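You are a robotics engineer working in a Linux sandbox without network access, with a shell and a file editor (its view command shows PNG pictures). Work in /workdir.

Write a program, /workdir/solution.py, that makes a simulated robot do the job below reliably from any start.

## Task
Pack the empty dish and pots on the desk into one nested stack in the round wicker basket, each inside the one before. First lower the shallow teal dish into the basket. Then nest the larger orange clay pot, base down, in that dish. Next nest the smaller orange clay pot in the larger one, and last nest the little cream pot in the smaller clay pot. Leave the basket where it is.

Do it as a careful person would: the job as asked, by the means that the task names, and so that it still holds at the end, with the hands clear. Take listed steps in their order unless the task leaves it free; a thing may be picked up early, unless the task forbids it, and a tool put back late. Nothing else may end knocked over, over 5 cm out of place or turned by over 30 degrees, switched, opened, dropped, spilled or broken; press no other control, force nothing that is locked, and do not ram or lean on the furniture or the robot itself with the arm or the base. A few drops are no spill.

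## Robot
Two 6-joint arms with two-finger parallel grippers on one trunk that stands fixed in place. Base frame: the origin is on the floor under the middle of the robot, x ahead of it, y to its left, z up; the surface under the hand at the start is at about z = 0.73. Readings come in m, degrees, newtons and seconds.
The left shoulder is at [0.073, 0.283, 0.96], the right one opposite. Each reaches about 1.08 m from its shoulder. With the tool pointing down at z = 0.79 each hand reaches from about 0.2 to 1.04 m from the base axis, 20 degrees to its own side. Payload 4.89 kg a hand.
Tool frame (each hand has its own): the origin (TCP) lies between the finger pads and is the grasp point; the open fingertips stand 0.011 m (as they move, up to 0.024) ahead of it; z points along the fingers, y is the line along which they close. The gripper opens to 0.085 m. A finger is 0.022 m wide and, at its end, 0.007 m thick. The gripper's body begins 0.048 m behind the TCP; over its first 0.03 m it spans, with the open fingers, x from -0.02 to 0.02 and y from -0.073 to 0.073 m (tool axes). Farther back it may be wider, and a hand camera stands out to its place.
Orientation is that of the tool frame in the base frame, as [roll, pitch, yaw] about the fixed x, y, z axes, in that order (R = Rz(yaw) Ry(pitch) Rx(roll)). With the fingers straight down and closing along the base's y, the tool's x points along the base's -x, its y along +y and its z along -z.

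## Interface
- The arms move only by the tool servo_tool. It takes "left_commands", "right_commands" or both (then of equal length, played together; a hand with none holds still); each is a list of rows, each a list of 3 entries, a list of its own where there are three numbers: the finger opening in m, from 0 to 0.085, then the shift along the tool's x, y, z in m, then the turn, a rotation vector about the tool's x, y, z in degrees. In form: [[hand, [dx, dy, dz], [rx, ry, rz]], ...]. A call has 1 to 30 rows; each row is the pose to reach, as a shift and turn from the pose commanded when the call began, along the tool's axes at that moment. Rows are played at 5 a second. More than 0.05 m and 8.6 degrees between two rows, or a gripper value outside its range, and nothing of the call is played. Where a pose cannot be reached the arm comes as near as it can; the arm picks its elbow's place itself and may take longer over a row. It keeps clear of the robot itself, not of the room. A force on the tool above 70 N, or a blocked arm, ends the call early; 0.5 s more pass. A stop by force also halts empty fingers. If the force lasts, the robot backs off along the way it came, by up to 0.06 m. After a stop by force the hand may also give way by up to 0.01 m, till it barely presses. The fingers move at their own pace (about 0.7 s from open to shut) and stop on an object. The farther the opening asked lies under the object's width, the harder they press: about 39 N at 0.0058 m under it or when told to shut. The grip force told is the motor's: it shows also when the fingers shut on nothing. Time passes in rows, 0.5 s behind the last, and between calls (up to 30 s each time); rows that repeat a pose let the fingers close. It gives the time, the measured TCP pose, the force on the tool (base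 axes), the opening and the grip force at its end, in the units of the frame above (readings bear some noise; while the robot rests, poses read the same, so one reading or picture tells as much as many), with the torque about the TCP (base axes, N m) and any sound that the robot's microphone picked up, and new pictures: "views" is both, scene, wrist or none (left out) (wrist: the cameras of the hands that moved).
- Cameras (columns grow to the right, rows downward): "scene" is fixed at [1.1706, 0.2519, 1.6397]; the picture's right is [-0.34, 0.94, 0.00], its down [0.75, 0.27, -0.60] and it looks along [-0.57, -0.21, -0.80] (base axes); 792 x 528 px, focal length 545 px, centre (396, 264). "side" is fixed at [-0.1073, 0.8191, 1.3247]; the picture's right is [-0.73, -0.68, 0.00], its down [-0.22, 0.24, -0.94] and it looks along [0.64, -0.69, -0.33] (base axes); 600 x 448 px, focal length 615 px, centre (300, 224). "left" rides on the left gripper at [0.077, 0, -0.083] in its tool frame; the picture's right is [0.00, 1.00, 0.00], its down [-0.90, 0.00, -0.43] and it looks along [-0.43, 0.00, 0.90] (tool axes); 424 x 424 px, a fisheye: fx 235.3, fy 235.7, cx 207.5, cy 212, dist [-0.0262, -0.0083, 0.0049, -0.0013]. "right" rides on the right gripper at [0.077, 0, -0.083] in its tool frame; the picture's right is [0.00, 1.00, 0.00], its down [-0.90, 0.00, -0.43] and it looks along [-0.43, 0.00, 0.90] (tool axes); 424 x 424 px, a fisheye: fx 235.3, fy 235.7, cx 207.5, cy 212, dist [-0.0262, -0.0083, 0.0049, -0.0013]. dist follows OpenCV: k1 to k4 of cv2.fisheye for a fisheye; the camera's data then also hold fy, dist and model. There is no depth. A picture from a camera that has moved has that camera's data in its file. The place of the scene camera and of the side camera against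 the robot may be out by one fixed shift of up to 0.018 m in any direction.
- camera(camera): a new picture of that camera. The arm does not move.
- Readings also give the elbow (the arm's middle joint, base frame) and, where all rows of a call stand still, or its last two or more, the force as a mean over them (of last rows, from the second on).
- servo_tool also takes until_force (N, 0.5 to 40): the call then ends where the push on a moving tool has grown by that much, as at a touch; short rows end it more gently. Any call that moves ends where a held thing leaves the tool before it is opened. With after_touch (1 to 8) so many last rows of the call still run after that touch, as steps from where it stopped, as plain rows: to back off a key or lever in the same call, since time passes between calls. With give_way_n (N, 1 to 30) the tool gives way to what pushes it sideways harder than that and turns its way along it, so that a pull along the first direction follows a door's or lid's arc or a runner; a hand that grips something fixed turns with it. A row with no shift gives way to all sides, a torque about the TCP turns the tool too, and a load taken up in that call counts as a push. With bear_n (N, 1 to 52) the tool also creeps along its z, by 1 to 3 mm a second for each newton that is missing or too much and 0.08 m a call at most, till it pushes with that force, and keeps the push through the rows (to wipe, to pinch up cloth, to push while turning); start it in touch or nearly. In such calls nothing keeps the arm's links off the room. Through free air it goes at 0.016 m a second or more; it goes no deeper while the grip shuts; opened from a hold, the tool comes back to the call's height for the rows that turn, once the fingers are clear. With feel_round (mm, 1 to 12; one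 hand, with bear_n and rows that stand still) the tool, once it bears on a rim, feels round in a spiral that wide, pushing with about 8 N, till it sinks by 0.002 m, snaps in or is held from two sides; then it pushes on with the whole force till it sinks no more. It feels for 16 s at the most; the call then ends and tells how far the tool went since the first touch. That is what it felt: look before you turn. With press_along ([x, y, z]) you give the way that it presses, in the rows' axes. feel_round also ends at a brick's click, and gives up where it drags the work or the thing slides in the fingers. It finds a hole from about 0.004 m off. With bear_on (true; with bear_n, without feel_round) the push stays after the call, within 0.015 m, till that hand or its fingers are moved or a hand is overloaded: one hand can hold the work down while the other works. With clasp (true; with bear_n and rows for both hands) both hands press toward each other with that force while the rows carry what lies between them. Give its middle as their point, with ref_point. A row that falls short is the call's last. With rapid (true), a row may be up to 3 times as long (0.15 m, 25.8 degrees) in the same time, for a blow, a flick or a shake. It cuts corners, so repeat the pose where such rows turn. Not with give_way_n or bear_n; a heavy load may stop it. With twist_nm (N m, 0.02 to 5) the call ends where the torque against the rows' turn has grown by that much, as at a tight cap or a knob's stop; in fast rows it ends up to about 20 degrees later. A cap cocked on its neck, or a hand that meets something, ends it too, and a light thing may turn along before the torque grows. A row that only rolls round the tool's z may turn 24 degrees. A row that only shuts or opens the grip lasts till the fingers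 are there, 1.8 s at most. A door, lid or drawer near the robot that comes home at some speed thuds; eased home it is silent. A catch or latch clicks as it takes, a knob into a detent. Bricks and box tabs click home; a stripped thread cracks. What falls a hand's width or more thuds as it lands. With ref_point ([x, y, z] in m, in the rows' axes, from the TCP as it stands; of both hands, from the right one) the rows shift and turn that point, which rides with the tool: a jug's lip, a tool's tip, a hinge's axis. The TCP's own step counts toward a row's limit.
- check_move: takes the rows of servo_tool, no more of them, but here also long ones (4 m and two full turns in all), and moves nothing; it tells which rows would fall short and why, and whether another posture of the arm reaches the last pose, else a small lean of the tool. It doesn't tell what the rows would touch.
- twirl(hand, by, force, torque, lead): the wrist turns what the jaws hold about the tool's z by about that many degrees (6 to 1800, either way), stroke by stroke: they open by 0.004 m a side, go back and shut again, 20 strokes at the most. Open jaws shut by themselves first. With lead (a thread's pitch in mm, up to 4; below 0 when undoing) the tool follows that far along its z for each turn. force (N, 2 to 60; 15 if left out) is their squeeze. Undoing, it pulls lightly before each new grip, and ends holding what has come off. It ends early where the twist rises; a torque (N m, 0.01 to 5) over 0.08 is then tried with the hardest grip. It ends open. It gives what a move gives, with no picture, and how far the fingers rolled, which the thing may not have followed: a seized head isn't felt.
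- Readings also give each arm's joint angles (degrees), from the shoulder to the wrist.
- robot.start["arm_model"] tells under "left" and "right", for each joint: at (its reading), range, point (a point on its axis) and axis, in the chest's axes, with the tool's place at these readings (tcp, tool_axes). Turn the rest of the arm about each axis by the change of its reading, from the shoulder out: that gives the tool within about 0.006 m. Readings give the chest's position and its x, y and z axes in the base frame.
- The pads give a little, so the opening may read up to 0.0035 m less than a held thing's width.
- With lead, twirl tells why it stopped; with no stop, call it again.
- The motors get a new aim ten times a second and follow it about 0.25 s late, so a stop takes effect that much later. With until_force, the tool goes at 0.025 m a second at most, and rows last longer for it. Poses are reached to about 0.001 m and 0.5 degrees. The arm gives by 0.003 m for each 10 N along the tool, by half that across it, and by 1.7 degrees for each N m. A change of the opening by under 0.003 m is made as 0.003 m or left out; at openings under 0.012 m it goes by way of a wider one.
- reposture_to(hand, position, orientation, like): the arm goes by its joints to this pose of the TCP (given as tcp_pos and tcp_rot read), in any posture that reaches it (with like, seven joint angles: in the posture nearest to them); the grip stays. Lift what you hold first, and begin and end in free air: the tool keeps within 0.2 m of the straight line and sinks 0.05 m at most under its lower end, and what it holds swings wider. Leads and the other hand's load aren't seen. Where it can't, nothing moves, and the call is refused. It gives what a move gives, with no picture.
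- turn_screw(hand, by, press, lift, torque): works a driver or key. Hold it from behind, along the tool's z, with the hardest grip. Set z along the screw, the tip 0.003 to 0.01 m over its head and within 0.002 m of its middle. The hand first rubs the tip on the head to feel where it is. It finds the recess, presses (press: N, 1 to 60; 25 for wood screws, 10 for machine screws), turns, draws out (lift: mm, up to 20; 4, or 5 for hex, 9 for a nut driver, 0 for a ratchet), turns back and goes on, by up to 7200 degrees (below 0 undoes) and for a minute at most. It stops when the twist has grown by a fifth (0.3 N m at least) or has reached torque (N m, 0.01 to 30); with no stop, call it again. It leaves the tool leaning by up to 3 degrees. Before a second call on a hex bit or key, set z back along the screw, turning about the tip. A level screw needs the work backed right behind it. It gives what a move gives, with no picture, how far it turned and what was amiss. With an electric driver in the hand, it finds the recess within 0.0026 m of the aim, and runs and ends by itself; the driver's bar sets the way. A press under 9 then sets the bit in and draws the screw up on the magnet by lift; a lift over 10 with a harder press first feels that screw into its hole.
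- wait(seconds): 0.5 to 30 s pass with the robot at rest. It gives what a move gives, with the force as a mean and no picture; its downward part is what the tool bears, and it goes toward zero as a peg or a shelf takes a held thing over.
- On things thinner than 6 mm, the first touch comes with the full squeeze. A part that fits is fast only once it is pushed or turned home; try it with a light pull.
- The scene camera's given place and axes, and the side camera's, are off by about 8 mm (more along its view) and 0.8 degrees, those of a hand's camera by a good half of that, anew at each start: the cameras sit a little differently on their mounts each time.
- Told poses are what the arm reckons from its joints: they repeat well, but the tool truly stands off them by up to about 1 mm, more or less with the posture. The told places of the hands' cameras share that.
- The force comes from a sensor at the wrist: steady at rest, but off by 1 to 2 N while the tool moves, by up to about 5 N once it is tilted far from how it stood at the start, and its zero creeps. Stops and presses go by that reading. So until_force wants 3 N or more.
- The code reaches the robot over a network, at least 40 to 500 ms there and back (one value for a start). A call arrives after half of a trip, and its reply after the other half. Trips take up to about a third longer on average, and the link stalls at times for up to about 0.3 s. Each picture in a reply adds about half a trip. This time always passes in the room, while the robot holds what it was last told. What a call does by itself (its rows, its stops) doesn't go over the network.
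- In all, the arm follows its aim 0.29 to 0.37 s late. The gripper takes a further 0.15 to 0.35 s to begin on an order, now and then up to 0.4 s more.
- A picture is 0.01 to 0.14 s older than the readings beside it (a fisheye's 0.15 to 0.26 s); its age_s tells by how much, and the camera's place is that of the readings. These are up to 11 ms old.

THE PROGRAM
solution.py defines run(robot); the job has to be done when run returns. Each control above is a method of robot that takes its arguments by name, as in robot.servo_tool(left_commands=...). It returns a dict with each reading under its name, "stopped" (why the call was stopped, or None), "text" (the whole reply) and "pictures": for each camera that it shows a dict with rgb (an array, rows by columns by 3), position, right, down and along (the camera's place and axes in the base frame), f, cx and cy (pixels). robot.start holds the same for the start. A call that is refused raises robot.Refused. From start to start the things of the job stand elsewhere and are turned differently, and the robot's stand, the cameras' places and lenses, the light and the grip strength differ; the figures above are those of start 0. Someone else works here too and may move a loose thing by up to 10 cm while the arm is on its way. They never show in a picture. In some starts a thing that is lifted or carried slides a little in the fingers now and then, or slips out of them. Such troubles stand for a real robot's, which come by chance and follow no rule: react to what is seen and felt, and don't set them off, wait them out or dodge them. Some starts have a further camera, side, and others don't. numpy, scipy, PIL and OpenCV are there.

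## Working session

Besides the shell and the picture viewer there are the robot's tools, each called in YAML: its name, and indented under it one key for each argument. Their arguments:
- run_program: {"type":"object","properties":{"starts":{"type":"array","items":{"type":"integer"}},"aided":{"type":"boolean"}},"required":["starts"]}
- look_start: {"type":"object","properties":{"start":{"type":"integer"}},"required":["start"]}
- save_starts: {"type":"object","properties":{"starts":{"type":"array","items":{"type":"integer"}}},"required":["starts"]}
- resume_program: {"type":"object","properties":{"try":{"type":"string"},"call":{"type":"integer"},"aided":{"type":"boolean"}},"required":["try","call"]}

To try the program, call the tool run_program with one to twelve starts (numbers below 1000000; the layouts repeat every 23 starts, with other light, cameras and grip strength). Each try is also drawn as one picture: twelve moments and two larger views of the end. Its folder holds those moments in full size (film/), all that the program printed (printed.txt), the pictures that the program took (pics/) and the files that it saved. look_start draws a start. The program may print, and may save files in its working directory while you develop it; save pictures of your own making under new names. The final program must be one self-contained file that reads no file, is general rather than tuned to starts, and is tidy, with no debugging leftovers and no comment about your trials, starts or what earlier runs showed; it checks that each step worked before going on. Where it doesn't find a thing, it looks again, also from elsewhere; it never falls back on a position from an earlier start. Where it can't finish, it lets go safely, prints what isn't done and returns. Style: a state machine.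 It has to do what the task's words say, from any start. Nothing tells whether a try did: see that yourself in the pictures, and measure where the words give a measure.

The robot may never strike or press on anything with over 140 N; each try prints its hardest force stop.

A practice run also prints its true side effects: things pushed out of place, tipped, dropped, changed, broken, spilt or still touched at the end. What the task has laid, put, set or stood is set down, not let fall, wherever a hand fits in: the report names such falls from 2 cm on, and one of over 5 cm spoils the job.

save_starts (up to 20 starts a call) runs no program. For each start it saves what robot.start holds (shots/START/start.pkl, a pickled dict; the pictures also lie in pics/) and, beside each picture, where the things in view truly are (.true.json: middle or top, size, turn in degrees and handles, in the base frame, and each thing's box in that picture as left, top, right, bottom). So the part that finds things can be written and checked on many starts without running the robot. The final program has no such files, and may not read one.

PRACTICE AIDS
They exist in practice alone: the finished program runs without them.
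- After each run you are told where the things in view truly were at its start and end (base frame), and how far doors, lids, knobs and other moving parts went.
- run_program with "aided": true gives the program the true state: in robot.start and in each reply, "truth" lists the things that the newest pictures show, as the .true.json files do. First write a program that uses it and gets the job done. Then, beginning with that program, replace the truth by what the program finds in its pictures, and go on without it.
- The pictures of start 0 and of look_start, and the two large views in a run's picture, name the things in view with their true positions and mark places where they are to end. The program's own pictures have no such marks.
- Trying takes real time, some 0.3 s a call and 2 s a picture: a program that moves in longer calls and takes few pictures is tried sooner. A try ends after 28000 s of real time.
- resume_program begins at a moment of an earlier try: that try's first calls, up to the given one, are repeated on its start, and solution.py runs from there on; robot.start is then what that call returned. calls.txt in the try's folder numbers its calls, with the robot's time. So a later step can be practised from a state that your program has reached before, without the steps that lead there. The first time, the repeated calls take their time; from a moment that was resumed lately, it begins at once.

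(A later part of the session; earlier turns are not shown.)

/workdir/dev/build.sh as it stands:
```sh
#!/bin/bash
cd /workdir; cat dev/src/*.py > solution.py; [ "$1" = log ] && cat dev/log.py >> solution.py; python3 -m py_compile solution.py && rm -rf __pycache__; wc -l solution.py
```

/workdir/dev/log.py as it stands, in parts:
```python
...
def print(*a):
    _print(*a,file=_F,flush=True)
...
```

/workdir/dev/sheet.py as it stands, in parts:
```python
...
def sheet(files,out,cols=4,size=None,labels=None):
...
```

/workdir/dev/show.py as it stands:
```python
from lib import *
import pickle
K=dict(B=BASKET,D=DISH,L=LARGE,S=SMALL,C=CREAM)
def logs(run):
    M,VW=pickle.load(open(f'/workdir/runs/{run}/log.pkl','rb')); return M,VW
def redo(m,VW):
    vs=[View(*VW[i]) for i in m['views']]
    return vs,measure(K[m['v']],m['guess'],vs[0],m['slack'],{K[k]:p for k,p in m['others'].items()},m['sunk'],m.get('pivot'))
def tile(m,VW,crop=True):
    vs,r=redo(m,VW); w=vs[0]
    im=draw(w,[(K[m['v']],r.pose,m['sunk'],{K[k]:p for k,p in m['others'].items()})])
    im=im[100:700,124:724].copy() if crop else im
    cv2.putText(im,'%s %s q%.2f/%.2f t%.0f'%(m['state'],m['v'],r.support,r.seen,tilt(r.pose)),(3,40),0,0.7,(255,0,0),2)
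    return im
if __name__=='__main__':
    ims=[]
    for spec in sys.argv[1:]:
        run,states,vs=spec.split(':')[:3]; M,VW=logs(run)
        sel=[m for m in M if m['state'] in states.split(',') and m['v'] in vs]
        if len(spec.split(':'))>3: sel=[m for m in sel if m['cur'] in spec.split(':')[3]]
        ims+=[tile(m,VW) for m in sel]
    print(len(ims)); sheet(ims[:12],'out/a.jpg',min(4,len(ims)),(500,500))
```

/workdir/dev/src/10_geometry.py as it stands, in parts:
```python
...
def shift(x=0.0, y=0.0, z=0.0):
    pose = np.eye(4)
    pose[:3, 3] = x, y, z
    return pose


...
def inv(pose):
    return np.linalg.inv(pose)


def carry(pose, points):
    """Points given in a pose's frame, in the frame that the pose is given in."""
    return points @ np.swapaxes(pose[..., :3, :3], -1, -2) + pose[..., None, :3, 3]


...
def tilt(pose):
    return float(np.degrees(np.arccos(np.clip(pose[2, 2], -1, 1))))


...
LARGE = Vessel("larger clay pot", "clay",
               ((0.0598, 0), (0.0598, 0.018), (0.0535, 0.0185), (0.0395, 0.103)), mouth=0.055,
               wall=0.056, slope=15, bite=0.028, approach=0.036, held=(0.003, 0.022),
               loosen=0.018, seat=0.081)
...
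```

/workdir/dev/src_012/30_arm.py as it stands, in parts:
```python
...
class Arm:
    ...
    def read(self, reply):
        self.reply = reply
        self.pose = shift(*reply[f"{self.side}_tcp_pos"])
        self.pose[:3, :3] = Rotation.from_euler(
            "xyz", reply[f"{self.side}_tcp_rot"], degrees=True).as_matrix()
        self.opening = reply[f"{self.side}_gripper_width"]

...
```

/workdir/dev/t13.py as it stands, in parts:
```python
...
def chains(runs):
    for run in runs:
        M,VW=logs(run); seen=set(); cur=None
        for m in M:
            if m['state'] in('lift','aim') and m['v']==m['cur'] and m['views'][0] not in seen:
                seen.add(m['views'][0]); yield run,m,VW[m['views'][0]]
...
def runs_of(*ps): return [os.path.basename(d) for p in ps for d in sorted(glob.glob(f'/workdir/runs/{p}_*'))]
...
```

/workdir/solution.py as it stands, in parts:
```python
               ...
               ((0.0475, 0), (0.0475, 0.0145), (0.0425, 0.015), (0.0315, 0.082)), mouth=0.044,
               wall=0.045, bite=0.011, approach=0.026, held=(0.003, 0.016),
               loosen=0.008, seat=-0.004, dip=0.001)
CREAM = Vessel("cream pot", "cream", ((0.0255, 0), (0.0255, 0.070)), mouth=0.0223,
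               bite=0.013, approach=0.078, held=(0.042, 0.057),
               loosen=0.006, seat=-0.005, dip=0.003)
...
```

run_program:
  starts: [10,11,12,13,14,15,16,17,18,19,20,21]
  aided: true

```text
start 10: the program ran to its end; ended at 215 s after 90 calls; force stops 0; side effects: none; picture: runs/014_start10/film.png
truly, at the start (base frame, m): sorting dish middle [0.918, 0.163, 0.748], turned -122.0 degrees; wicker pot middle [0.723, -0.001, 0.766], turned 70.0 degrees; clay flower pot middle [0.625, -0.195, 0.781], turned -29.0 degrees; clay flower pot middle [0.62, 0.246, 0.771], turned 136.0 degrees; brush pot middle [0.588, 0.082, 0.765], turned -33.0 degrees; printer scan key middle [0.857, 0.338, 0.922], slid to -0.0 (shut 0.0, open 0.002); printer copy key middle [0.857, 0.374, 0.922], slid to -0.0 (shut 0.0, open 0.002); printer power key middle [0.857, 0.41, 0.922], slid to -0.0 (shut 0.0, open 0.002); pencil case middle [0.61, -0.39, 0.759]; computer mouse middle [0.779, -0.224, 0.747], turned -86.0 degrees; ink hatch middle [0.946, 0.365, 0.936], turned to -0.0 degrees (shut 0.0, open 95.0)
truly, at the end (base frame, m): sorting dish middle [0.718, -0.008, 0.753], turned -132.0 degrees; wicker pot middle [0.718, -0.009, 0.766], turned 72.0 degrees; clay flower pot middle [0.719, -0.008, 0.801], turned -11.0 degrees; clay flower pot middle [0.719, -0.008, 0.798], turned 124.0 degrees; brush pot middle [0.719, -0.008, 0.799], turned -30.0 degrees; pencil case middle [0.61, -0.39, 0.759]; jotter middle [0.68, -0.605, 0.749], turned -89.0 degrees; diary middle [0.68, -0.605, 0.736], turned -91.0 degrees
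truly, parts that move: printer scan key slides from 0 (shut) to 2 (open) mm: -0 at the start, -0 to -0 on the way, -0 at the end; printer copy key slides from 0 (shut) to 2 (open) mm: -0 at the start, -0 to -0 on the way, -0 at the end; printer power key slides from 0 (shut) to 2 (open) mm: -0 at the start, -0 to -0 on the way, -0 at the end; ink hatch turns from 0 (shut) to 95 (open) degrees: -0 at the start, -0 to -0 on the way, -0 at the end; printer output flap turns from 0 (shut) to 90 (open) degrees: 0 at the start, 0 to 0 on the way, 0 at the end; keyboard space key slides from 0 (shut) to 2 (open) mm: -0 at the start, -0 to -0 on the way, -0 at the end; keyboard z key slides from 0 (shut) to 2 (open) mm: -0 at the start, -0 to -0 on the way, -0 at the end; keyboard save key slides from 0 (shut) to 2 (open) mm: -0 at the start, -0 to -0 on the way, -0 at the end

start 11: the program ran to its end; ended at 228 s after 109 calls; force stops 0; side effects: none; picture: runs/014_start11/film.png
truly, at the start (base frame, m): sorting dish middle [0.812, 0.121, 0.748], turned -135.0 degrees; wicker pot middle [0.881, -0.082, 0.766], turned -66.0 degrees; clay flower pot middle [0.649, -0.049, 0.781], turned -82.0 degrees; clay flower pot middle [0.798, 0.333, 0.771], turned 18.0 degrees; brush pot middle [0.671, 0.121, 0.765], turned -32.0 degrees; pencil case middle [0.66, -0.39, 0.759]; computer mouse middle [0.829, -0.224, 0.747], turned -86.0 degrees
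truly, at the end (base frame, m): sorting dish middle [0.881, -0.082, 0.753], turned -113.0 degrees; wicker pot middle [0.881, -0.082, 0.766], turned -66.0 degrees; clay flower pot middle [0.881, -0.079, 0.801], turned -101.0 degrees; clay flower pot middle [0.883, -0.08, 0.808], turned 20.0 degrees; brush pot middle [0.883, -0.08, 0.809], turned -64.0 degrees; pencil case middle [0.66, -0.39, 0.759]
truly, parts that move: printer scan key slides from 0 (shut) to 2 (open) mm: -0 at the start, -0 to -0 on the way, -0 at the end; printer copy key slides from 0 (shut) to 2 (open) mm: -0 at the start, -0 to -0 on the way, -0 at the end; printer power key slides from 0 (shut) to 2 (open) mm: -0 at the start, -0 to -0 on the way, -0 at the end; ink hatch turns from 0 (shut) to 95 (open) degrees: -0 at the start, -0 to -0 on the way, -0 at the end; printer output flap turns from 0 (shut) to 90 (open) degrees: 0 at the start, 0 to 0 on the way, 0 at the end; keyboard space key slides from 0 (shut) to 2 (open) mm: -0 at the start, -0 to -0 on the way, -0 at the end; keyboard save key slides from 0 (shut) to 2 (open) mm: -0 at the start, -0 to -0 on the way, -0 at the end; keyboard z key slides from 0 (shut) to 2 (open) mm: -0 at the start, -0 to -0 on the way, -0 at the end

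start 12: the program ran to its end; ended at 197 s after 91 calls; force stops 0; side effects: none; picture: runs/014_start12/film.png
truly, at the start (base frame, m): sorting dish middle [0.884, 0.133, 0.748], turned 57.0 degrees; wicker pot middle [0.816, -0.054, 0.766], turned 93.0 degrees; clay flower pot middle [0.591, -0.176, 0.781], turned -87.0 degrees; clay flower pot middle [0.649, 0.247, 0.771], turned 166.0 degrees; brush pot middle [0.729, 0.098, 0.765], turned 31.0 degrees; pencil case middle [0.61, -0.44, 0.759]; computer mouse middle [0.779, -0.274, 0.747], turned -86.0 degrees; printer scan key middle [0.857, 0.288, 0.922], slid to -0.0 (shut 0.0, open 0.002); printer copy key middle [0.857, 0.324, 0.922], slid to -0.0 (shut 0.0, open 0.002); printer power key middle [0.857, 0.36, 0.922], slid to -0.0 (shut 0.0, open 0.002)
truly, at the end (base frame, m): sorting dish middle [0.816, -0.051, 0.753], turned -4.0 degrees; wicker pot middle [0.816, -0.05, 0.766], turned 92.0 degrees; clay flower pot middle [0.816, -0.051, 0.801], turned -78.0 degrees; clay flower pot middle [0.814, -0.051, 0.808], turned 167.0 degrees; brush pot middle [0.815, -0.051, 0.809], turned -8.0 degrees; pencil case middle [0.61, -0.44, 0.759]
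truly, parts that move: printer scan key slides from 0 (shut) to 2 (open) mm: -0 at the start, -0 to -0 on the way, -0 at the end; printer copy key slides from 0 (shut) to 2 (open) mm: -0 at the start, -0 to -0 on the way, -0 at the end; printer power key slides from 0 (shut) to 2 (open) mm: -0 at the start, -0 to -0 on the way, -0 at the end; ink hatch turns from 0 (shut) to 95 (open) degrees: -0 at the start, -0 to -0 on the way, -0 at the end; printer output flap turns from 0 (shut) to 90 (open) degrees: 0 at the start, 0 to 0 on the way, 0 at the end; keyboard space key slides from 0 (shut) to 2 (open) mm: -0 at the start, -0 to -0 on the way, -0 at the end; keyboard z key slides from 0 (shut) to 2 (open) mm: -0 at the start, -0 to -0 on the way, -0 at the end; keyboard print key slides from 0 (shut) to 2 (open) mm: -0 at the start, -0 to -0 on the way, -0 at the end

start 13: the program ran to its end; ended at 215 s after 87 calls; force stops 0; side effects: none; picture: runs/014_start13/film.png
truly, at the start (base frame, m): sorting dish middle [0.882, 0.162, 0.748], turned -149.0 degrees; wicker pot middle [0.869, -0.02, 0.766], turned 12.0 degrees; clay flower pot middle [0.64, -0.117, 0.781], turned 6.0 degrees; clay flower pot middle [0.755, 0.343, 0.771], turned -45.0 degrees; brush pot middle [0.69, 0.153, 0.765], turned -85.0 degrees; pencil case middle [0.66, -0.39, 0.759]; computer mouse middle [0.829, -0.224, 0.747], turned -86.0 degrees; printer scan key middle [0.907, 0.338, 0.922], slid to -0.0 (shut 0.0, open 0.002); printer copy key middle [0.907, 0.374, 0.922], slid to -0.0 (shut 0.0, open 0.002)
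truly, at the end (base frame, m): sorting dish middle [0.868, -0.021, 0.753], turned -139.0 degrees; wicker pot middle [0.867, -0.021, 0.766], turned 12.0 degrees; clay flower pot middle [0.868, -0.019, 0.801], turned 10.0 degrees; clay flower pot middle [0.869, -0.021, 0.808], turned -69.0 degrees; brush pot middle [0.869, -0.021, 0.809], turned -92.0 degrees; pencil case middle [0.66, -0.39, 0.759]
truly, parts that move: printer scan key slides from 0 (shut) to 2 (open) mm: -0 at the start, -0 to -0 on the way, -0 at the end; printer copy key slides from 0 (shut) to 2 (open) mm: -0 at the start, -0 to -0 on the way, -0 at the end; printer power key slides from 0 (shut) to 2 (open) mm: -0 at the start, -0 to -0 on the way, -0 at the end; ink hatch turns from 0 (shut) to 95 (open) degrees: -0 at the start, -0 to -0 on the way, -0 at the end; printer output flap turns from 0 (shut) to 90 (open) degrees: 0 at the start, 0 to 0 on the way, 0 at the end; keyboard space key slides from 0 (shut) to 2 (open) mm: -0 at the start, -0 to -0 on the way, -0 at the end; keyboard save key slides from 0 (shut) to 2 (open) mm: -0 at the start, -0 to -0 on the way, -0 at the end; keyboard z key slides from 0 (shut) to 2 (open) mm: -0 at the start, -0 to -0 on the way, -0 at the end

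start 14: the program ran to its end; ended at 236 s after 91 calls; force stops 0; side effects: none; picture: runs/014_start14/film.png
truly, at the start (base frame, m): sorting dish middle [0.669, 0.258, 0.748], turned -73.0 degrees; wicker pot middle [0.775, -0.088, 0.766], turned -103.0 degrees; clay flower pot middle [0.61, -0.18, 0.781], turned -90.0 degrees; clay flower pot middle [0.654, 0.415, 0.771], turned -96.0 degrees; brush pot middle [0.67, 0.053, 0.765], turned 92.0 degrees; printer scan key middle [0.857, 0.338, 0.922], slid to -0.0 (shut 0.0, open 0.002); printer copy key middle [0.857, 0.374, 0.922], slid to -0.0 (shut 0.0, open 0.002); printer power key middle [0.857, 0.41, 0.922], slid to -0.0 (shut 0.0, open 0.002); computer mouse middle [0.779, -0.224, 0.747], turned -86.0 degrees
truly, at the end (base frame, m): sorting dish middle [0.777, -0.093, 0.753], turned -97.0 degrees; wicker pot middle [0.777, -0.095, 0.766], turned -102.0 degrees; clay flower pot middle [0.777, -0.093, 0.801], turned -86.0 degrees; clay flower pot middle [0.777, -0.095, 0.808], turned -112.0 degrees; brush pot middle [0.778, -0.094, 0.809], turned 75.0 degrees; pencil case middle [0.61, -0.39, 0.759]; jotter middle [0.68, -0.605, 0.749], turned -89.0 degrees; diary middle [0.68, -0.605, 0.736], turned -91.0 degrees
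truly, parts that move: printer scan key slides from 0 (shut) to 2 (open) mm: -0 at the start, -0 to -0 on the way, -0 at the end; printer copy key slides from 0 (shut) to 2 (open) mm: -0 at the start, -0 to -0 on the way, -0 at the end; printer power key slides from 0 (shut) to 2 (open) mm: -0 at the start, -0 to -0 on the way, -0 at the end; ink hatch turns from 0 (shut) to 95 (open) degrees: -0 at the start, -0 to -0 on the way, -0 at the end; printer output flap turns from 0 (shut) to 90 (open) degrees: 0 at the start, 0 to 0 on the way, 0 at the end; third hanging star turns from -20 (shut) to 20 (open) degrees: 0 at the start, 0 to 0 on the way, 0 at the end; keyboard space key slides from 0 (shut) to 2 (open) mm: -0 at the start, -0 to -0 on the way, -0 at the end; keyboard z key slides from 0 (shut) to 2 (open) mm: -0 at the start, -0 to -0 on the way, -0 at the end

start 15: the program ran to its end; ended at 279 s after 109 calls; force stops 0; side effects: brush pot tipped; picture: runs/014_start15/film.png
truly, at the start (base frame, m): sorting dish middle [0.759, 0.231, 0.748], turned -101.0 degrees; wicker pot middle [0.818, 0.063, 0.766], turned 165.0 degrees; clay flower pot middle [0.687, -0.12, 0.781], turned -20.0 degrees; clay flower pot middle [0.688, 0.398, 0.771], turned -110.0 degrees; brush pot middle [0.645, 0.078, 0.765], turned -49.0 degrees; pencil case middle [0.66, -0.34, 0.759]; computer mouse middle [0.829, -0.174, 0.747], turned -86.0 degrees
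truly, at the end (base frame, m): sorting dish middle [0.817, 0.062, 0.753], turned -66.0 degrees; wicker pot middle [0.816, 0.061, 0.766], turned 164.0 degrees; clay flower pot middle [0.816, 0.061, 0.801], turned -9.0 degrees; clay flower pot middle [0.818, 0.062, 0.808], turned -129.0 degrees; brush pot middle [0.632, 0.023, 0.754], turned -9.0 degrees; pencil case middle [0.66, -0.34, 0.759]
truly, parts that move: printer scan key slides from 0 (shut) to 2 (open) mm: -0 at the start, -0 to -0 on the way, -0 at the end; printer copy key slides from 0 (shut) to 2 (open) mm: -0 at the start, -0 to -0 on the way, -0 at the end; printer power key slides from 0 (shut) to 2 (open) mm: -0 at the start, -0 to -0 on the way, -0 at the end; ink hatch turns from 0 (shut) to 95 (open) degrees: -0 at the start, -0 to -0 on the way, -0 at the end; keyboard space key slides from 0 (shut) to 2 (open) mm: -0 at the start, -0 to -0 on the way, -0 at the end; keyboard save key slides from 0 (shut) to 2 (open) mm: -0 at the start, -0 to -0 on the way, -0 at the end; keyboard z key slides from 0 (shut) to 2 (open) mm: -0 at the start, -0 to -0 on the way, -0 at the end; keyboard x key slides from 0 (shut) to 2 (open) mm: -0 at the start, -0 to -0 on the way, -0 at the end

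start 16: the program ran to its end; ended at 225 s after 93 calls; force stops 0; side effects: none; picture: runs/014_start16/film.png
truly, at the start (base frame, m): sorting dish middle [0.723, 0.174, 0.748], turned -166.0 degrees; wicker pot middle [0.75, 0.0, 0.766], turned -90.0 degrees; clay flower pot middle [0.593, -0.021, 0.781], turned 15.0 degrees; clay flower pot middle [0.623, 0.34, 0.771], turned -18.0 degrees; brush pot middle [0.729, -0.118, 0.765], turned 140.0 degrees; printer copy key middle [0.857, 0.374, 0.922], slid to -0.0 (shut 0.0, open 0.002); printer power key middle [0.857, 0.41, 0.922], slid to -0.0 (shut 0.0, open 0.002); printer scan key middle [0.857, 0.338, 0.922], slid to -0.0 (shut 0.0, open 0.002); ink hatch middle [0.946, 0.365, 0.936], turned to -0.0 degrees (shut 0.0, open 95.0); printer output flap middle [0.836, 0.535, 0.814], turned to 0.0 degrees (shut 0.0, open 90.0); pencil case middle [0.61, -0.39, 0.759]; computer mouse middle [0.779, -0.224, 0.747], turned -86.0 degrees; water bill middle [0.992, 0.604, 0.936], its own corners [[0.887, 0.455, 0.936], [1.097, 0.455, 0.936], [1.097, 0.752, 0.936], [0.887, 0.752, 0.936]], 100% lying open; scanner lid middle [0.992, 0.604, 0.929], turned to -0.0 degrees (shut 0.0, open 80.0); shopping note middle [1.084, 0.351, 0.961], its own corners [[1.019, 0.434, 0.928], [1.019, 0.267, 0.994], [1.149, 0.267, 0.994], [1.149, 0.435, 0.927]], 95% lying open
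truly, at the end (base frame, m): sorting dish middle [0.748, -0.006, 0.753], turned -179.0 degrees; wicker pot middle [0.748, -0.007, 0.766], turned -89.0 degrees; clay flower pot middle [0.747, -0.007, 0.801], turned 14.0 degrees; clay flower pot middle [0.746, -0.006, 0.808], turned -43.0 degrees; brush pot middle [0.746, -0.006, 0.809], turned 92.0 degrees; pencil case middle [0.61, -0.39, 0.759]; jotter middle [0.68, -0.605, 0.749], turned -89.0 degrees; diary middle [0.68, -0.605, 0.736], turned -91.0 degrees
truly, parts that move: printer copy key slides from 0 (shut) to 2 (open) mm: -0 at the start, -0 to -0 on the way, -0 at the end; printer power key slides from 0 (shut) to 2 (open) mm: -0 at the start, -0 to -0 on the way, -0 at the end; printer scan key slides from 0 (shut) to 2 (open) mm: -0 at the start, -0 to -0 on the way, -0 at the end; ink hatch turns from 0 (shut) to 95 (open) degrees: -0 at the start, -0 to -0 on the way, -0 at the end; printer output flap turns from 0 (shut) to 90 (open) degrees: 0 at the start, 0 to 0 on the way, 0 at the end; scanner lid turns from 0 (shut) to 80 (open) degrees: -0 at the start, -0 to -0 on the way, -0 at the end; keyboard space key slides from 0 (shut) to 2 (open) mm: -0 at the start, -0 to -0 on the way, -0 at the end; keyboard z key slides from 0 (shut) to 2 (open) mm: -0 at the start, -0 to -0 on the way, -0 at the end

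start 17: the program ran to its end; ended at 201 s after 89 calls; force stops 0; side effects: none; picture: runs/014_start17/film.png
truly, at the start (base frame, m): sorting dish middle [0.762, 0.332, 0.748], turned -164.0 degrees; wicker pot middle [0.905, -0.043, 0.766], turned 46.0 degrees; clay flower pot middle [0.716, -0.201, 0.781], turned 160.0 degrees; clay flower pot middle [0.69, 0.2, 0.771], turned -90.0 degrees; brush pot middle [0.793, 0.128, 0.765], turned 132.0 degrees; pencil case middle [0.71, -0.39, 0.759]
truly, at the end (base frame, m): sorting dish middle [0.906, -0.04, 0.753], turned -177.0 degrees; wicker pot middle [0.905, -0.039, 0.766], turned 47.0 degrees; clay flower pot middle [0.906, -0.04, 0.801], turned 167.0 degrees; clay flower pot middle [0.906, -0.04, 0.798], turned -103.0 degrees; brush pot middle [0.907, -0.04, 0.799], turned 126.0 degrees; pencil case middle [0.71, -0.39, 0.759]
truly, parts that move: printer scan key slides from 0 (shut) to 2 (open) mm: -0 at the start, -0 to -0 on the way, -0 at the end; printer copy key slides from 0 (shut) to 2 (open) mm: -0 at the start, -0 to -0 on the way, -0 at the end; printer power key slides from 0 (shut) to 2 (open) mm: -0 at the start, -0 to -0 on the way, -0 at the end; ink hatch turns from 0 (shut) to 95 (open) degrees: -0 at the start, -0 to -0 on the way, -0 at the end; printer output flap turns from 0 (shut) to 90 (open) degrees: 0 at the start, 0 to 0 on the way, 0 at the end; keyboard mail key slides from 0 (shut) to 2 (open) mm: -0 at the start, -0 to -0 on the way, -0 at the end; keyboard print key slides from 0 (shut) to 2 (open) mm: -0 at the start, -0 to -0 on the way, -0 at the end; keyboard space key slides from 0 (shut) to 2 (open) mm: -0 at the start, -0 to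 -0 on the way, -0 at the end

start 18: the program ran to its end; ended at 222 s after 100 calls; force stops 0; side effects: none; picture: runs/014_start18/film.png
truly, at the start (base frame, m): sorting dish middle [0.738, 0.308, 0.748], turned 73.0 degrees; wicker pot middle [0.777, 0.005, 0.766], turned 135.0 degrees; clay flower pot middle [0.644, -0.171, 0.781], turned 89.0 degrees; clay flower pot middle [0.608, 0.17, 0.771], turned 85.0 degrees; brush pot middle [0.595, 0.058, 0.765], turned -92.0 degrees; printer scan key middle [0.857, 0.338, 0.922], slid to -0.0 (shut 0.0, open 0.002); printer copy key middle [0.857, 0.374, 0.922], slid to -0.0 (shut 0.0, open 0.002); printer power key middle [0.857, 0.41, 0.922], slid to -0.0 (shut 0.0, open 0.002); ink hatch middle [0.946, 0.365, 0.936], turned to -0.0 degrees (shut 0.0, open 95.0)
truly, at the end (base frame, m): sorting dish middle [0.778, 0.007, 0.753], turned 28.0 degrees; wicker pot middle [0.779, 0.008, 0.766], turned 135.0 degrees; clay flower pot middle [0.778, 0.007, 0.801], turned 98.0 degrees; clay flower pot middle [0.776, 0.007, 0.807], turned 90.0 degrees; brush pot middle [0.777, 0.007, 0.808], turned -144.0 degrees; pencil case middle [0.61, -0.39, 0.759]; jotter middle [0.68, -0.605, 0.749], turned -89.0 degrees
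truly, parts that move: printer scan key slides from 0 (shut) to 2 (open) mm: -0 at the start, -0 to -0 on the way, -0 at the end; printer copy key slides from 0 (shut) to 2 (open) mm: -0 at the start, -0 to -0 on the way, -0 at the end; printer power key slides from 0 (shut) to 2 (open) mm: -0 at the start, -0 to -0 on the way, -0 at the end; ink hatch turns from 0 (shut) to 95 (open) degrees: -0 at the start, -0 to -0 on the way, -0 at the end; printer output flap turns from 0 (shut) to 90 (open) degrees: 0 at the start, 0 to 0 on the way, 0 at the end; keyboard space key slides from 0 (shut) to 2 (open) mm: -0 at the start, -0 to -0 on the way, -0 at the end; keyboard z key slides from 0 (shut) to 2 (open) mm: -0 at the start, -0 to -0 on the way, -0 at the end; keyboard save key slides from 0 (shut) to 2 (open) mm: -0 at the start, -0 to -0 on the way, -0 at the end

start 19: the program ran to its end; ended at 200 s after 87 calls; force stops 0; side effects: none; picture: runs/014_start19/film.png
truly, at the start (base frame, m): sorting dish middle [0.771, 0.196, 0.748], turned 97.0 degrees; wicker pot middle [0.863, -0.087, 0.766], turned -3.0 degrees; clay flower pot middle [0.704, -0.087, 0.781], turned 87.0 degrees; clay flower pot middle [0.697, 0.329, 0.771], turned -178.0 degrees; brush pot middle [0.613, 0.039, 0.765], turned -2.0 degrees; pencil case middle [0.66, -0.39, 0.759]; computer mouse middle [0.829, -0.224, 0.747], turned -86.0 degrees
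truly, at the end (base frame, m): sorting dish middle [0.864, -0.09, 0.753], turned 93.0 degrees; wicker pot middle [0.863, -0.09, 0.766], turned -2.0 degrees; clay flower pot middle [0.865, -0.089, 0.801], turned 68.0 degrees; clay flower pot middle [0.864, -0.089, 0.798], turned 158.0 degrees; brush pot middle [0.865, -0.089, 0.799], turned -25.0 degrees; pencil case middle [0.66, -0.39, 0.759]
truly, parts that move: printer scan key slides from 0 (shut) to 2 (open) mm: -0 at the start, -0 to -0 on the way, -0 at the end; printer copy key slides from 0 (shut) to 2 (open) mm: -0 at the start, -0 to -0 on the way, -0 at the end; printer power key slides from 0 (shut) to 2 (open) mm: -0 at the start, -0 to -0 on the way, -0 at the end; ink hatch turns from 0 (shut) to 95 (open) degrees: -0 at the start, -0 to -0 on the way, -0 at the end; printer output flap turns from 0 (shut) to 90 (open) degrees: 0 at the start, 0 to 0 on the way, 0 at the end; keyboard space key slides from 0 (shut) to 2 (open) mm: -0 at the start, -0 to -0 on the way, -0 at the end; keyboard save key slides from 0 (shut) to 2 (open) mm: -0 at the start, -0 to -0 on the way, -0 at the end; keyboard z key slides from 0 (shut) to 2 (open) mm: -0 at the start, -0 to -0 on the way, -0 at the end

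start 20: the program ran to its end; ended at 213 s after 91 calls; force stops 0; side effects: none; picture: runs/014_start20/film.png
truly, at the start (base frame, m): sorting dish middle [0.954, 0.189, 0.748], turned -66.0 degrees; wicker pot middle [0.905, -0.008, 0.766], turned -27.0 degrees; clay flower pot middle [0.698, -0.143, 0.781], turned -162.0 degrees; clay flower pot middle [0.796, 0.274, 0.771], turned -15.0 degrees; brush pot middle [0.763, 0.14, 0.765], turned 26.0 degrees
truly, at the end (base frame, m): sorting dish middle [0.905, -0.007, 0.753], turned -63.0 degrees; wicker pot middle [0.904, -0.006, 0.766], turned -27.0 degrees; clay flower pot middle [0.905, -0.006, 0.801], turned -179.0 degrees; clay flower pot middle [0.904, -0.006, 0.808], turned -20.0 degrees; brush pot middle [0.904, -0.007, 0.809], turned 5.0 degrees; pencil case middle [0.71, -0.39, 0.759]
truly, parts that move: printer scan key slides from 0 (shut) to 2 (open) mm: -0 at the start, -0 to -0 on the way, -0 at the end; printer copy key slides from 0 (shut) to 2 (open) mm: -0 at the start, -0 to -0 on the way, -0 at the end; printer power key slides from 0 (shut) to 2 (open) mm: -0 at the start, -0 to -0 on the way, -0 at the end; ink hatch turns from 0 (shut) to 95 (open) degrees: -0 at the start, -0 to -0 on the way, -0 at the end; printer output flap turns from 0 (shut) to 90 (open) degrees: 0 at the start, 0 to 0 on the way, 0 at the end; keyboard mail key slides from 0 (shut) to 2 (open) mm: -0 at the start, -0 to -0 on the way, -0 at the end; keyboard print key slides from 0 (shut) to 2 (open) mm: -0 at the start, -0 to -0 on the way, -0 at the end; keyboard space key slides from 0 (shut) to 2 (open) mm: -0 at the start, -0 to -0 on the way, -0 at the end

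start 21: the program ran to its end; ended at 203 s after 91 calls; force stops 0; side effects: none; picture: runs/014_start21/film.png
truly, at the start (base frame, m): sorting dish middle [0.972, 0.189, 0.748], turned -8.0 degrees; wicker pot middle [0.864, -0.085, 0.766], turned 16.0 degrees; clay flower pot middle [0.686, -0.166, 0.781], turned 173.0 degrees; clay flower pot middle [0.689, 0.353, 0.771], turned 50.0 degrees; brush pot middle [0.686, -0.002, 0.765], turned 129.0 degrees; printer scan key middle [0.907, 0.338, 0.922], slid to -0.0 (shut 0.0, open 0.002); printer copy key middle [0.907, 0.374, 0.922], slid to -0.0 (shut 0.0, open 0.002); printer power key middle [0.907, 0.41, 0.922], slid to -0.0 (shut 0.0, open 0.002); ink hatch middle [0.996, 0.365, 0.936], turned to -0.0 degrees (shut 0.0, open 95.0); printer output flap middle [0.886, 0.535, 0.814], turned to 0.0 degrees (shut 0.0, open 90.0); pencil case middle [0.66, -0.39, 0.759]
truly, at the end (base frame, m): sorting dish middle [0.863, -0.084, 0.753], turned -14.0 degrees; wicker pot middle [0.863, -0.084, 0.766], turned 16.0 degrees; clay flower pot middle [0.863, -0.083, 0.801], turned 168.0 degrees; clay flower pot middle [0.863, -0.083, 0.798], turned 33.0 degrees; brush pot middle [0.863, -0.083, 0.799], turned 117.0 degrees; pencil case middle [0.66, -0.39, 0.759]
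truly, parts that move: printer scan key slides from 0 (shut) to 2 (open) mm: -0 at the start, -0 to -0 on the way, -0 at the end; printer copy key slides from 0 (shut) to 2 (open) mm: -0 at the start, -0 to -0 on the way, -0 at the end; printer power key slides from 0 (shut) to 2 (open) mm: -0 at the start, -0 to -0 on the way, -0 at the end; ink hatch turns from 0 (shut) to 95 (open) degrees: -0 at the start, -0 to -0 on the way, -0 at the end; printer output flap turns from 0 (shut) to 90 (open) degrees: 0 at the start, 0 to 0 on the way, 0 at the end; keyboard space key slides from 0 (shut) to 2 (open) mm: -0 at the start, -0 to -0 on the way, -0 at the end; keyboard save key slides from 0 (shut) to 2 (open) mm: -0 at the start, -0 to -0 on the way, -0 at the end; keyboard z key slides from 0 (shut) to 2 (open) mm: -0 at the start, -0 to -0 on the way, -0 at the end
```

```bash
cd /workdir && python3 dev/summ.py 014 | sed 's/; the commanded.*//'; tail -22 runs/014_start15/log.txt | cut -c1-150
```

```text
014_start10 ['90', '215.2'] D14/t0 L0/t1 S25/t2 C11/t2 | 
       larger clay pot: it has been moved
014_start11 ['109', '228.0'] D15/t0 L0/t1 S15/t4 C16/t4 | lift:S:25:qNone check:L:5:q1.00 lift:C:24:qNone
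       STOP stopped in row 6 (left hand): the held thing left the tool
       smaller clay pot: it is not in the fingers
       STOP stopped in row 6 (right hand): the held thing left the tool
       cream pot: it is not in the fingers
014_start12 ['91', '196.7'] D14/t0 L0/t2 S12/t1 C16/t1 | approach:D:6:q1.00
       teal dish: it has been moved
014_start13 ['87', '214.7'] D14/t0 L0/t1 S14/t3 C17/t3 | 
014_start14 ['91', '236.0'] D14/t0 L0/t0 S15/t1 C14/t1 | approach:D:0:q0.27
       teal dish: it has been moved
014_start15 ['109', '279.0'] D14/t0 L0/t1 S14/t2 | approach:C:463:qNone approach:C:463:qNone approach:C:463:q0.23 approach:C:463:q0.18 approach:C:464:q0.36 approach:C:464:q0.22 approach:C:465:q0.34 approach:C:464:q0.15
       STOP stopped in row 4 (left hand): the held thing left the tool
       cream pot: it is not in the fingers
       cream pot: the cream pot is not seen where it should be
       cream pot: the hand did not get there
       cream pot: the hand did not get there
       cream pot: the cream pot is not seen where it should be
       cream pot: the cream pot is not seen where it should be
       cream pot: the cream pot is not seen where it should be
       cream pot: the cream pot is not seen where it should be
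       cream pot: the cream pot is not seen where it should be
       cream pot: the cream pot is not seen where it should be
       cream pot: too many attempts to plan
       Not nested: cream pot (too many attempts to plan).
014_start16 ['93', '225.0'] D14/t0 L0/t1 S13/t1 C16/t1 | approach:D:96:q0.06
       teal dish: the teal dish is not seen where it should be
014_start17 ['89', '201.2'] D14/t0 L0/t3 S27/t1 C19/t1 | aim:D:3:q0.00 approach:C:1:q0.39
       cream pot: it has been moved
014_start18 ['100', '221.8'] D15/t0 L0/t0 S16/t3 C14/t3 | 
       STOP stopped in row 6 (left hand): the held thing left the tool
       smaller clay pot: it is not in the fingers
014_start19 ['87', '199.8'] D15/t0 L0/t2 S27/t3 C15/t4 | aim:C:2:q0.54
014_start20 ['91', '213.1'] D15/t0 L0/t1 S17/t1 C15/t1 | 
       teal dish: it has been moved
014_start21 ['91', '202.7'] D14/t0 L0/t1 S27/t1 C13/t1 | 
       larger clay pot: it has been moved
 90 208.0 approach C [0.632, 0.023, 0.754] t90 err[463, 212, 2] t90 q0.18/1.00 w77.9 f[1, 1, 2] 
 92 214.1 search   C [0.632, 0.023, 0.754] t90 err[464, 217, 2] t90 q0.50/0.38 w84.8 f[0, 1, 0] 
 92 214.1 plan      w84.8 f[0, 1, 0] left cost 6.08 side 1 tooltilt 45 roll 1 hosts 0
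cream pot: the cream pot is not seen where it should be
 94 222.5 approach C [0.632, 0.023, 0.754] t90 err[464, 217, 2] t90 q0.36/1.00 w77.9 f[2, 1, 2] 
 96 229.2 search   C [0.632, 0.023, 0.754] t90 err[464, 216, 2] t90 q0.57/0.56 w84.8 f[0, 0, 0] 
 96 229.2 plan      w84.8 f[0, 0, 0] left cost 6.04 side 1 tooltilt 45 roll 1 hosts 0
cream pot: the cream pot is not seen where it should be
 98 237.6 approach C [0.632, 0.023, 0.754] t90 err[464, 216, 2] t90 q0.22/1.00 w77.9 f[2, 1, 2] 
100 244.3 search   C [0.632, 0.023, 0.754] t90 err[465, 217, 2] t90 q0.45/1.00 w84.8 f[0, 0, 1] 
100 244.3 plan      w84.8 f[0, 0, 1] left cost 6.02 side 1 tooltilt 45 roll 0 hosts 0
cream pot: the cream pot is not seen where it should be
102 252.7 approach C [0.632, 0.023, 0.754] t90 err[465, 217, 2] t90 q0.34/1.00 w77.9 f[1, 1, 2] 
104 259.4 search   C [0.632, 0.023, 0.754] t90 err[464, 212, 2] t90 q0.64/0.50 w84.8 f[0, 0, -1] 
104 259.4 plan      w84.8 f[0, 0, -1] left cost 7.15 side 1 tooltilt 45 roll 12 hosts 0
cream pot: the cream pot is not seen where it should be
106 267.6 approach C [0.632, 0.023, 0.754] t90 err[464, 212, 2] t90 q0.15/1.00 w77.9 f[2, 1, 2] 
108 273.7 search   C [0.632, 0.023, 0.754] t90 err[464, 218, 2] t90 q0.51/1.00 w84.8 f[1, 1, 0] 
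cream pot: too many attempts to plan
108 273.7 give_up  C [0.632, 0.023, 0.754] t90 err[464, 218, 2] t90 w84.8 f[1, 1, 0] 
109 279.0 finish   B [0.816, 0.061, 0.766] t0 err[-1, 0, -1] t0 | D [0.817, 0.062, 0.753] t0 err[0, -1, -1] t0 | L [0.816, 0.061, 0.801] t2 err[1, 0, 
Not nested: cream pot (too many attempts to plan).
```

```bash
cd /workdir/dev && grep -n "STOP" -B3 -A3 ../runs/014_start15/log.txt | cut -c1-140 | head -9; cat > t17.py <<'E'
from t13 import *
for run in runs_of(*sys.argv[1:]):
    row=[];ref=None
    for _,m,shot in chains([run]):
        v=K[m['v']]; T=m['truth'][m['v']]; c=carry(inv(shot[2]),np.array([T['centre']]))[0]
        if m['state']=='lift': ref=(inv(shot[2])@m['guess']@shift(z=-v.height/2))[:3,3]
        d=(c-ref)*1000
        if np.linalg.norm(d)>(9 if v is LARGE else 6): row.append('%s:%s%s'%(m['v'],m['state'],d.round().astype(int).tolist()))
    L=open(f'/workdir/runs/{run}/'+('log.txt' if run>'013' else 'printed.txt')).read()
    if row or 'left the tool' in L: print(run,' '.join(row),'OUT',L.count('left the tool'))
E
python3 t17.py 012 013 014; python3 - <<'E'
from show import *
M,VW=logs('014_start15'); ims=[]; seen=[]
for m in M:
    if m['state'] in('relocate','search') and m['views'][0] not in seen:
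        seen.append(m['views'][0]); ms=[x for x in M if x['views']==m['views'] and x['v']=='C']
        if not ms: continue
        b=max(ms,key=lambda x:x['support']*x['seen']**0.3); ims.append(tile(b,VW,False)); print(m['state'],[(x['pose'][:2,3].round(2).tolist(),round(tilt(x['pose'])),round(x['support'],2)) for x in ms])
    if len(ims)==3: break
sheet(ims,'out/a.jpg',3,(600,600))
E
```

```text
30- 71 154.2 approach C [0.645, 0.078, 0.765] t0 err[2, 0, 0] t0 q1.00/1.00 w77.9 f[0, 1, 0] 
31- 73 159.3 grip     C [0.645, 0.079, 0.765] t0 err[2, -1, 0] t0 w50.8 f[0, 0, 0] 
32- 75 161.3 lift     C [0.645, 0.079, 0.79] t0 err[4, -1, 0] t3 q0.96/0.75 w50.8 f[0, 1, -3] 
33:    STOP stopped in row 4 (left hand): the held thing left the tool; the commanded pose is now the measured one
34-cream pot: it is not in the fingers
35- 76 163.3 carry    C [0.632, 0.023, 0.754] t90 err[17, 55, 120] t3 w6.3 f[1, 0, -1] 
36- 79 169.8 lost     C [0.632, 0.023, 0.754] t90 err[17, 55, 120] t3 w11.9 f[0, 0, 0] 
012_start4 S:aim[-2, -6, 6] OUT 1
013_start3 L:aim[-9, -5, 1] L:aim[-10, -7, 2] S:lift[-5, 6, 3] S:aim[-5, 6, 3] OUT 0
013_start5 S:lift[-3, 6, 2] S:aim[-3, 6, 2] OUT 0
013_start6 S:lift[-1, 5, 3] S:aim[-2, 6, 3] OUT 0
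013_start7 S:lift[-5, -6, 3] OUT 2
013_start9 S:lift[4, -5, 3] S:aim[4, -5, 2] OUT 0
014_start11 S:lift[5, 5, 1] S:aim[6, 5, 2] OUT 2
014_start12 S:aim[2, -7, 10] S:aim[2, -7, 10] OUT 0
014_start13 S:lift[5, 5, 1] S:aim[4, 6, 2] OUT 0
014_start14 S:aim[0, 5, 3] OUT 0
014_start15 S:lift[5, -5, 3] S:aim[5, -6, 4] OUT 1
014_start16 S:lift[-2, 5, 3] S:aim[-2, 7, 8] OUT 0
014_start17 S:lift[5, -6, 4] S:aim[5, -6, 4] OUT 0
014_start18 S:lift[-4, 6, 2] S:lift[-3, 5, 3] S:aim[-3, 6, 4] OUT 1
014_start20 S:lift[4, 5, 1] S:aim[5, 5, 1] OUT 0
relocate [([0.64, 0.08], 0, np.float64(0.23)), ([0.73, 0.09], 0, np.float64(0.45)), ([0.58, 0.04], 0, np.float64(0.23)), ([0.67, 0.03], 0, np.float64(0.19)), ([0.73, 0.06], 0, np.float64(0.37)), ([0.66, 0.01], 90, np.float64(0.45)), ([0.6, 0.01], 90, np.float64(0.46)), ([0.66, 0.03], 90, np.float64(0.45)), ([0.76, 0.03], 90, np.float64(0.4))]
search [([0.77, -0.13], 0, np.float64(0.56)), ([0.99, 0.22], 0, np.float64(0.85)), ([1.01, -0.49], 0, np.float64(0.61)), ([0.92, -0.07], 0, np.float64(0.69)), ([0.79, -0.16], 90, np.float64(0.48)), ([1.06, 0.24], 90, np.float64(0.97)), ([1.05, -0.44], 90, np.float64(0.65)), ([1.07, 0.24], 90, np.float64(0.59))]
search [([0.77, -0.13], 0, np.float64(0.61)), ([1.0, 0.22], 0, np.float64(0.81)), ([1.01, -0.49], 0, np.float64(0.6)), ([0.92, -0.06], 0, np.float64(0.68)), ([0.8, -0.16], 90, np.float64(0.6)), ([1.06, 0.24], 90, np.float64(0.97)), ([1.07, 0.24], 90, np.float64(0.61)), ([0.79, -0.16], 90, np.float64(0.41))]
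```

View /workdir/dev/out/a.jpg

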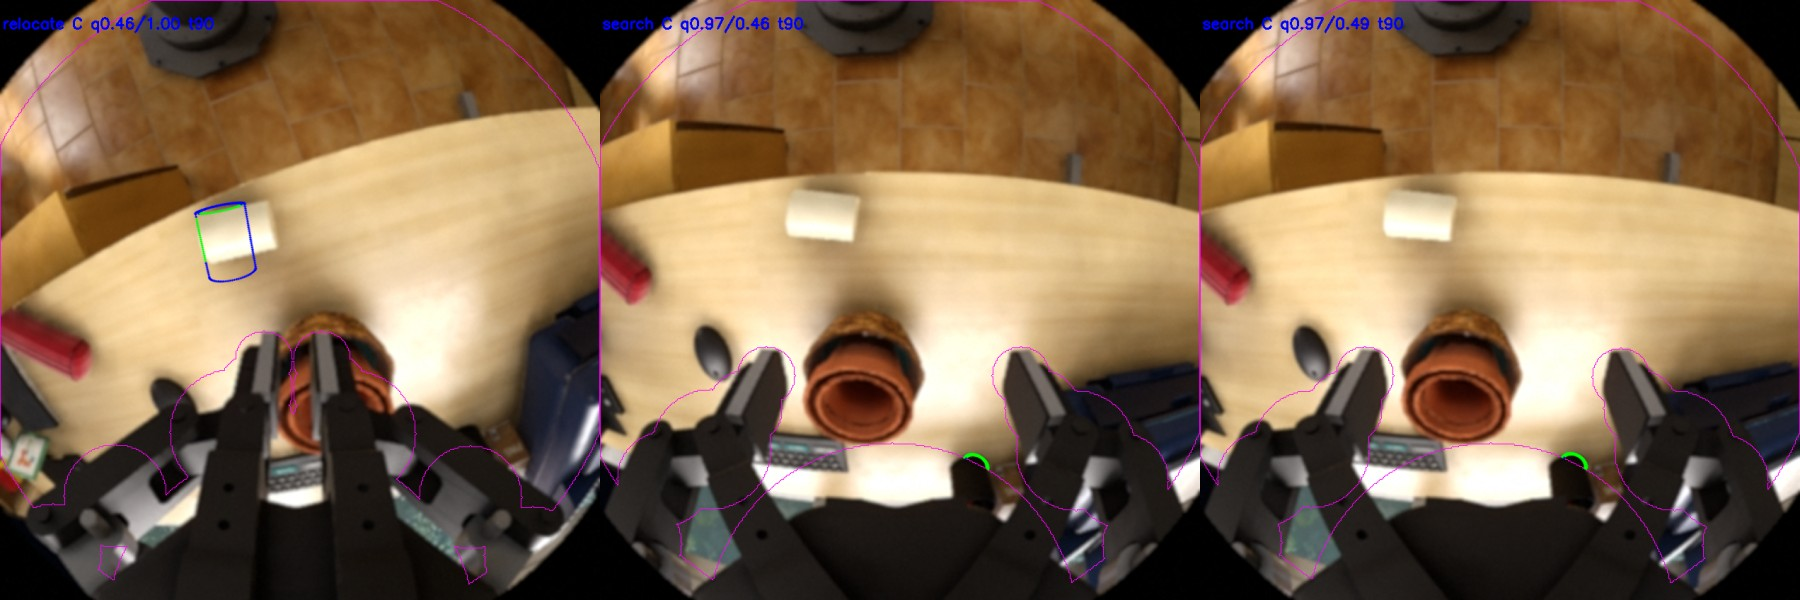

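```bash
cd /workdir && dev/build.sh log && python3 - <<'E'
s=open('solution.py').read()
a="wall=0.045, bite=0.011, approach=0.026, held=(0.003, 0.016)"; assert a in s
s=s.replace(a,"wall=0.0445, slope=15, bite=0.022, approach=0.03, held=(0.003, 0.02)")
a="bite=0.013, approach=0.078"; assert a in s
s=s.replace(a,"bite=0.025, approach=0.078")
open('solution.py','w').write(s)
E
```

```text
1275 solution.py
```

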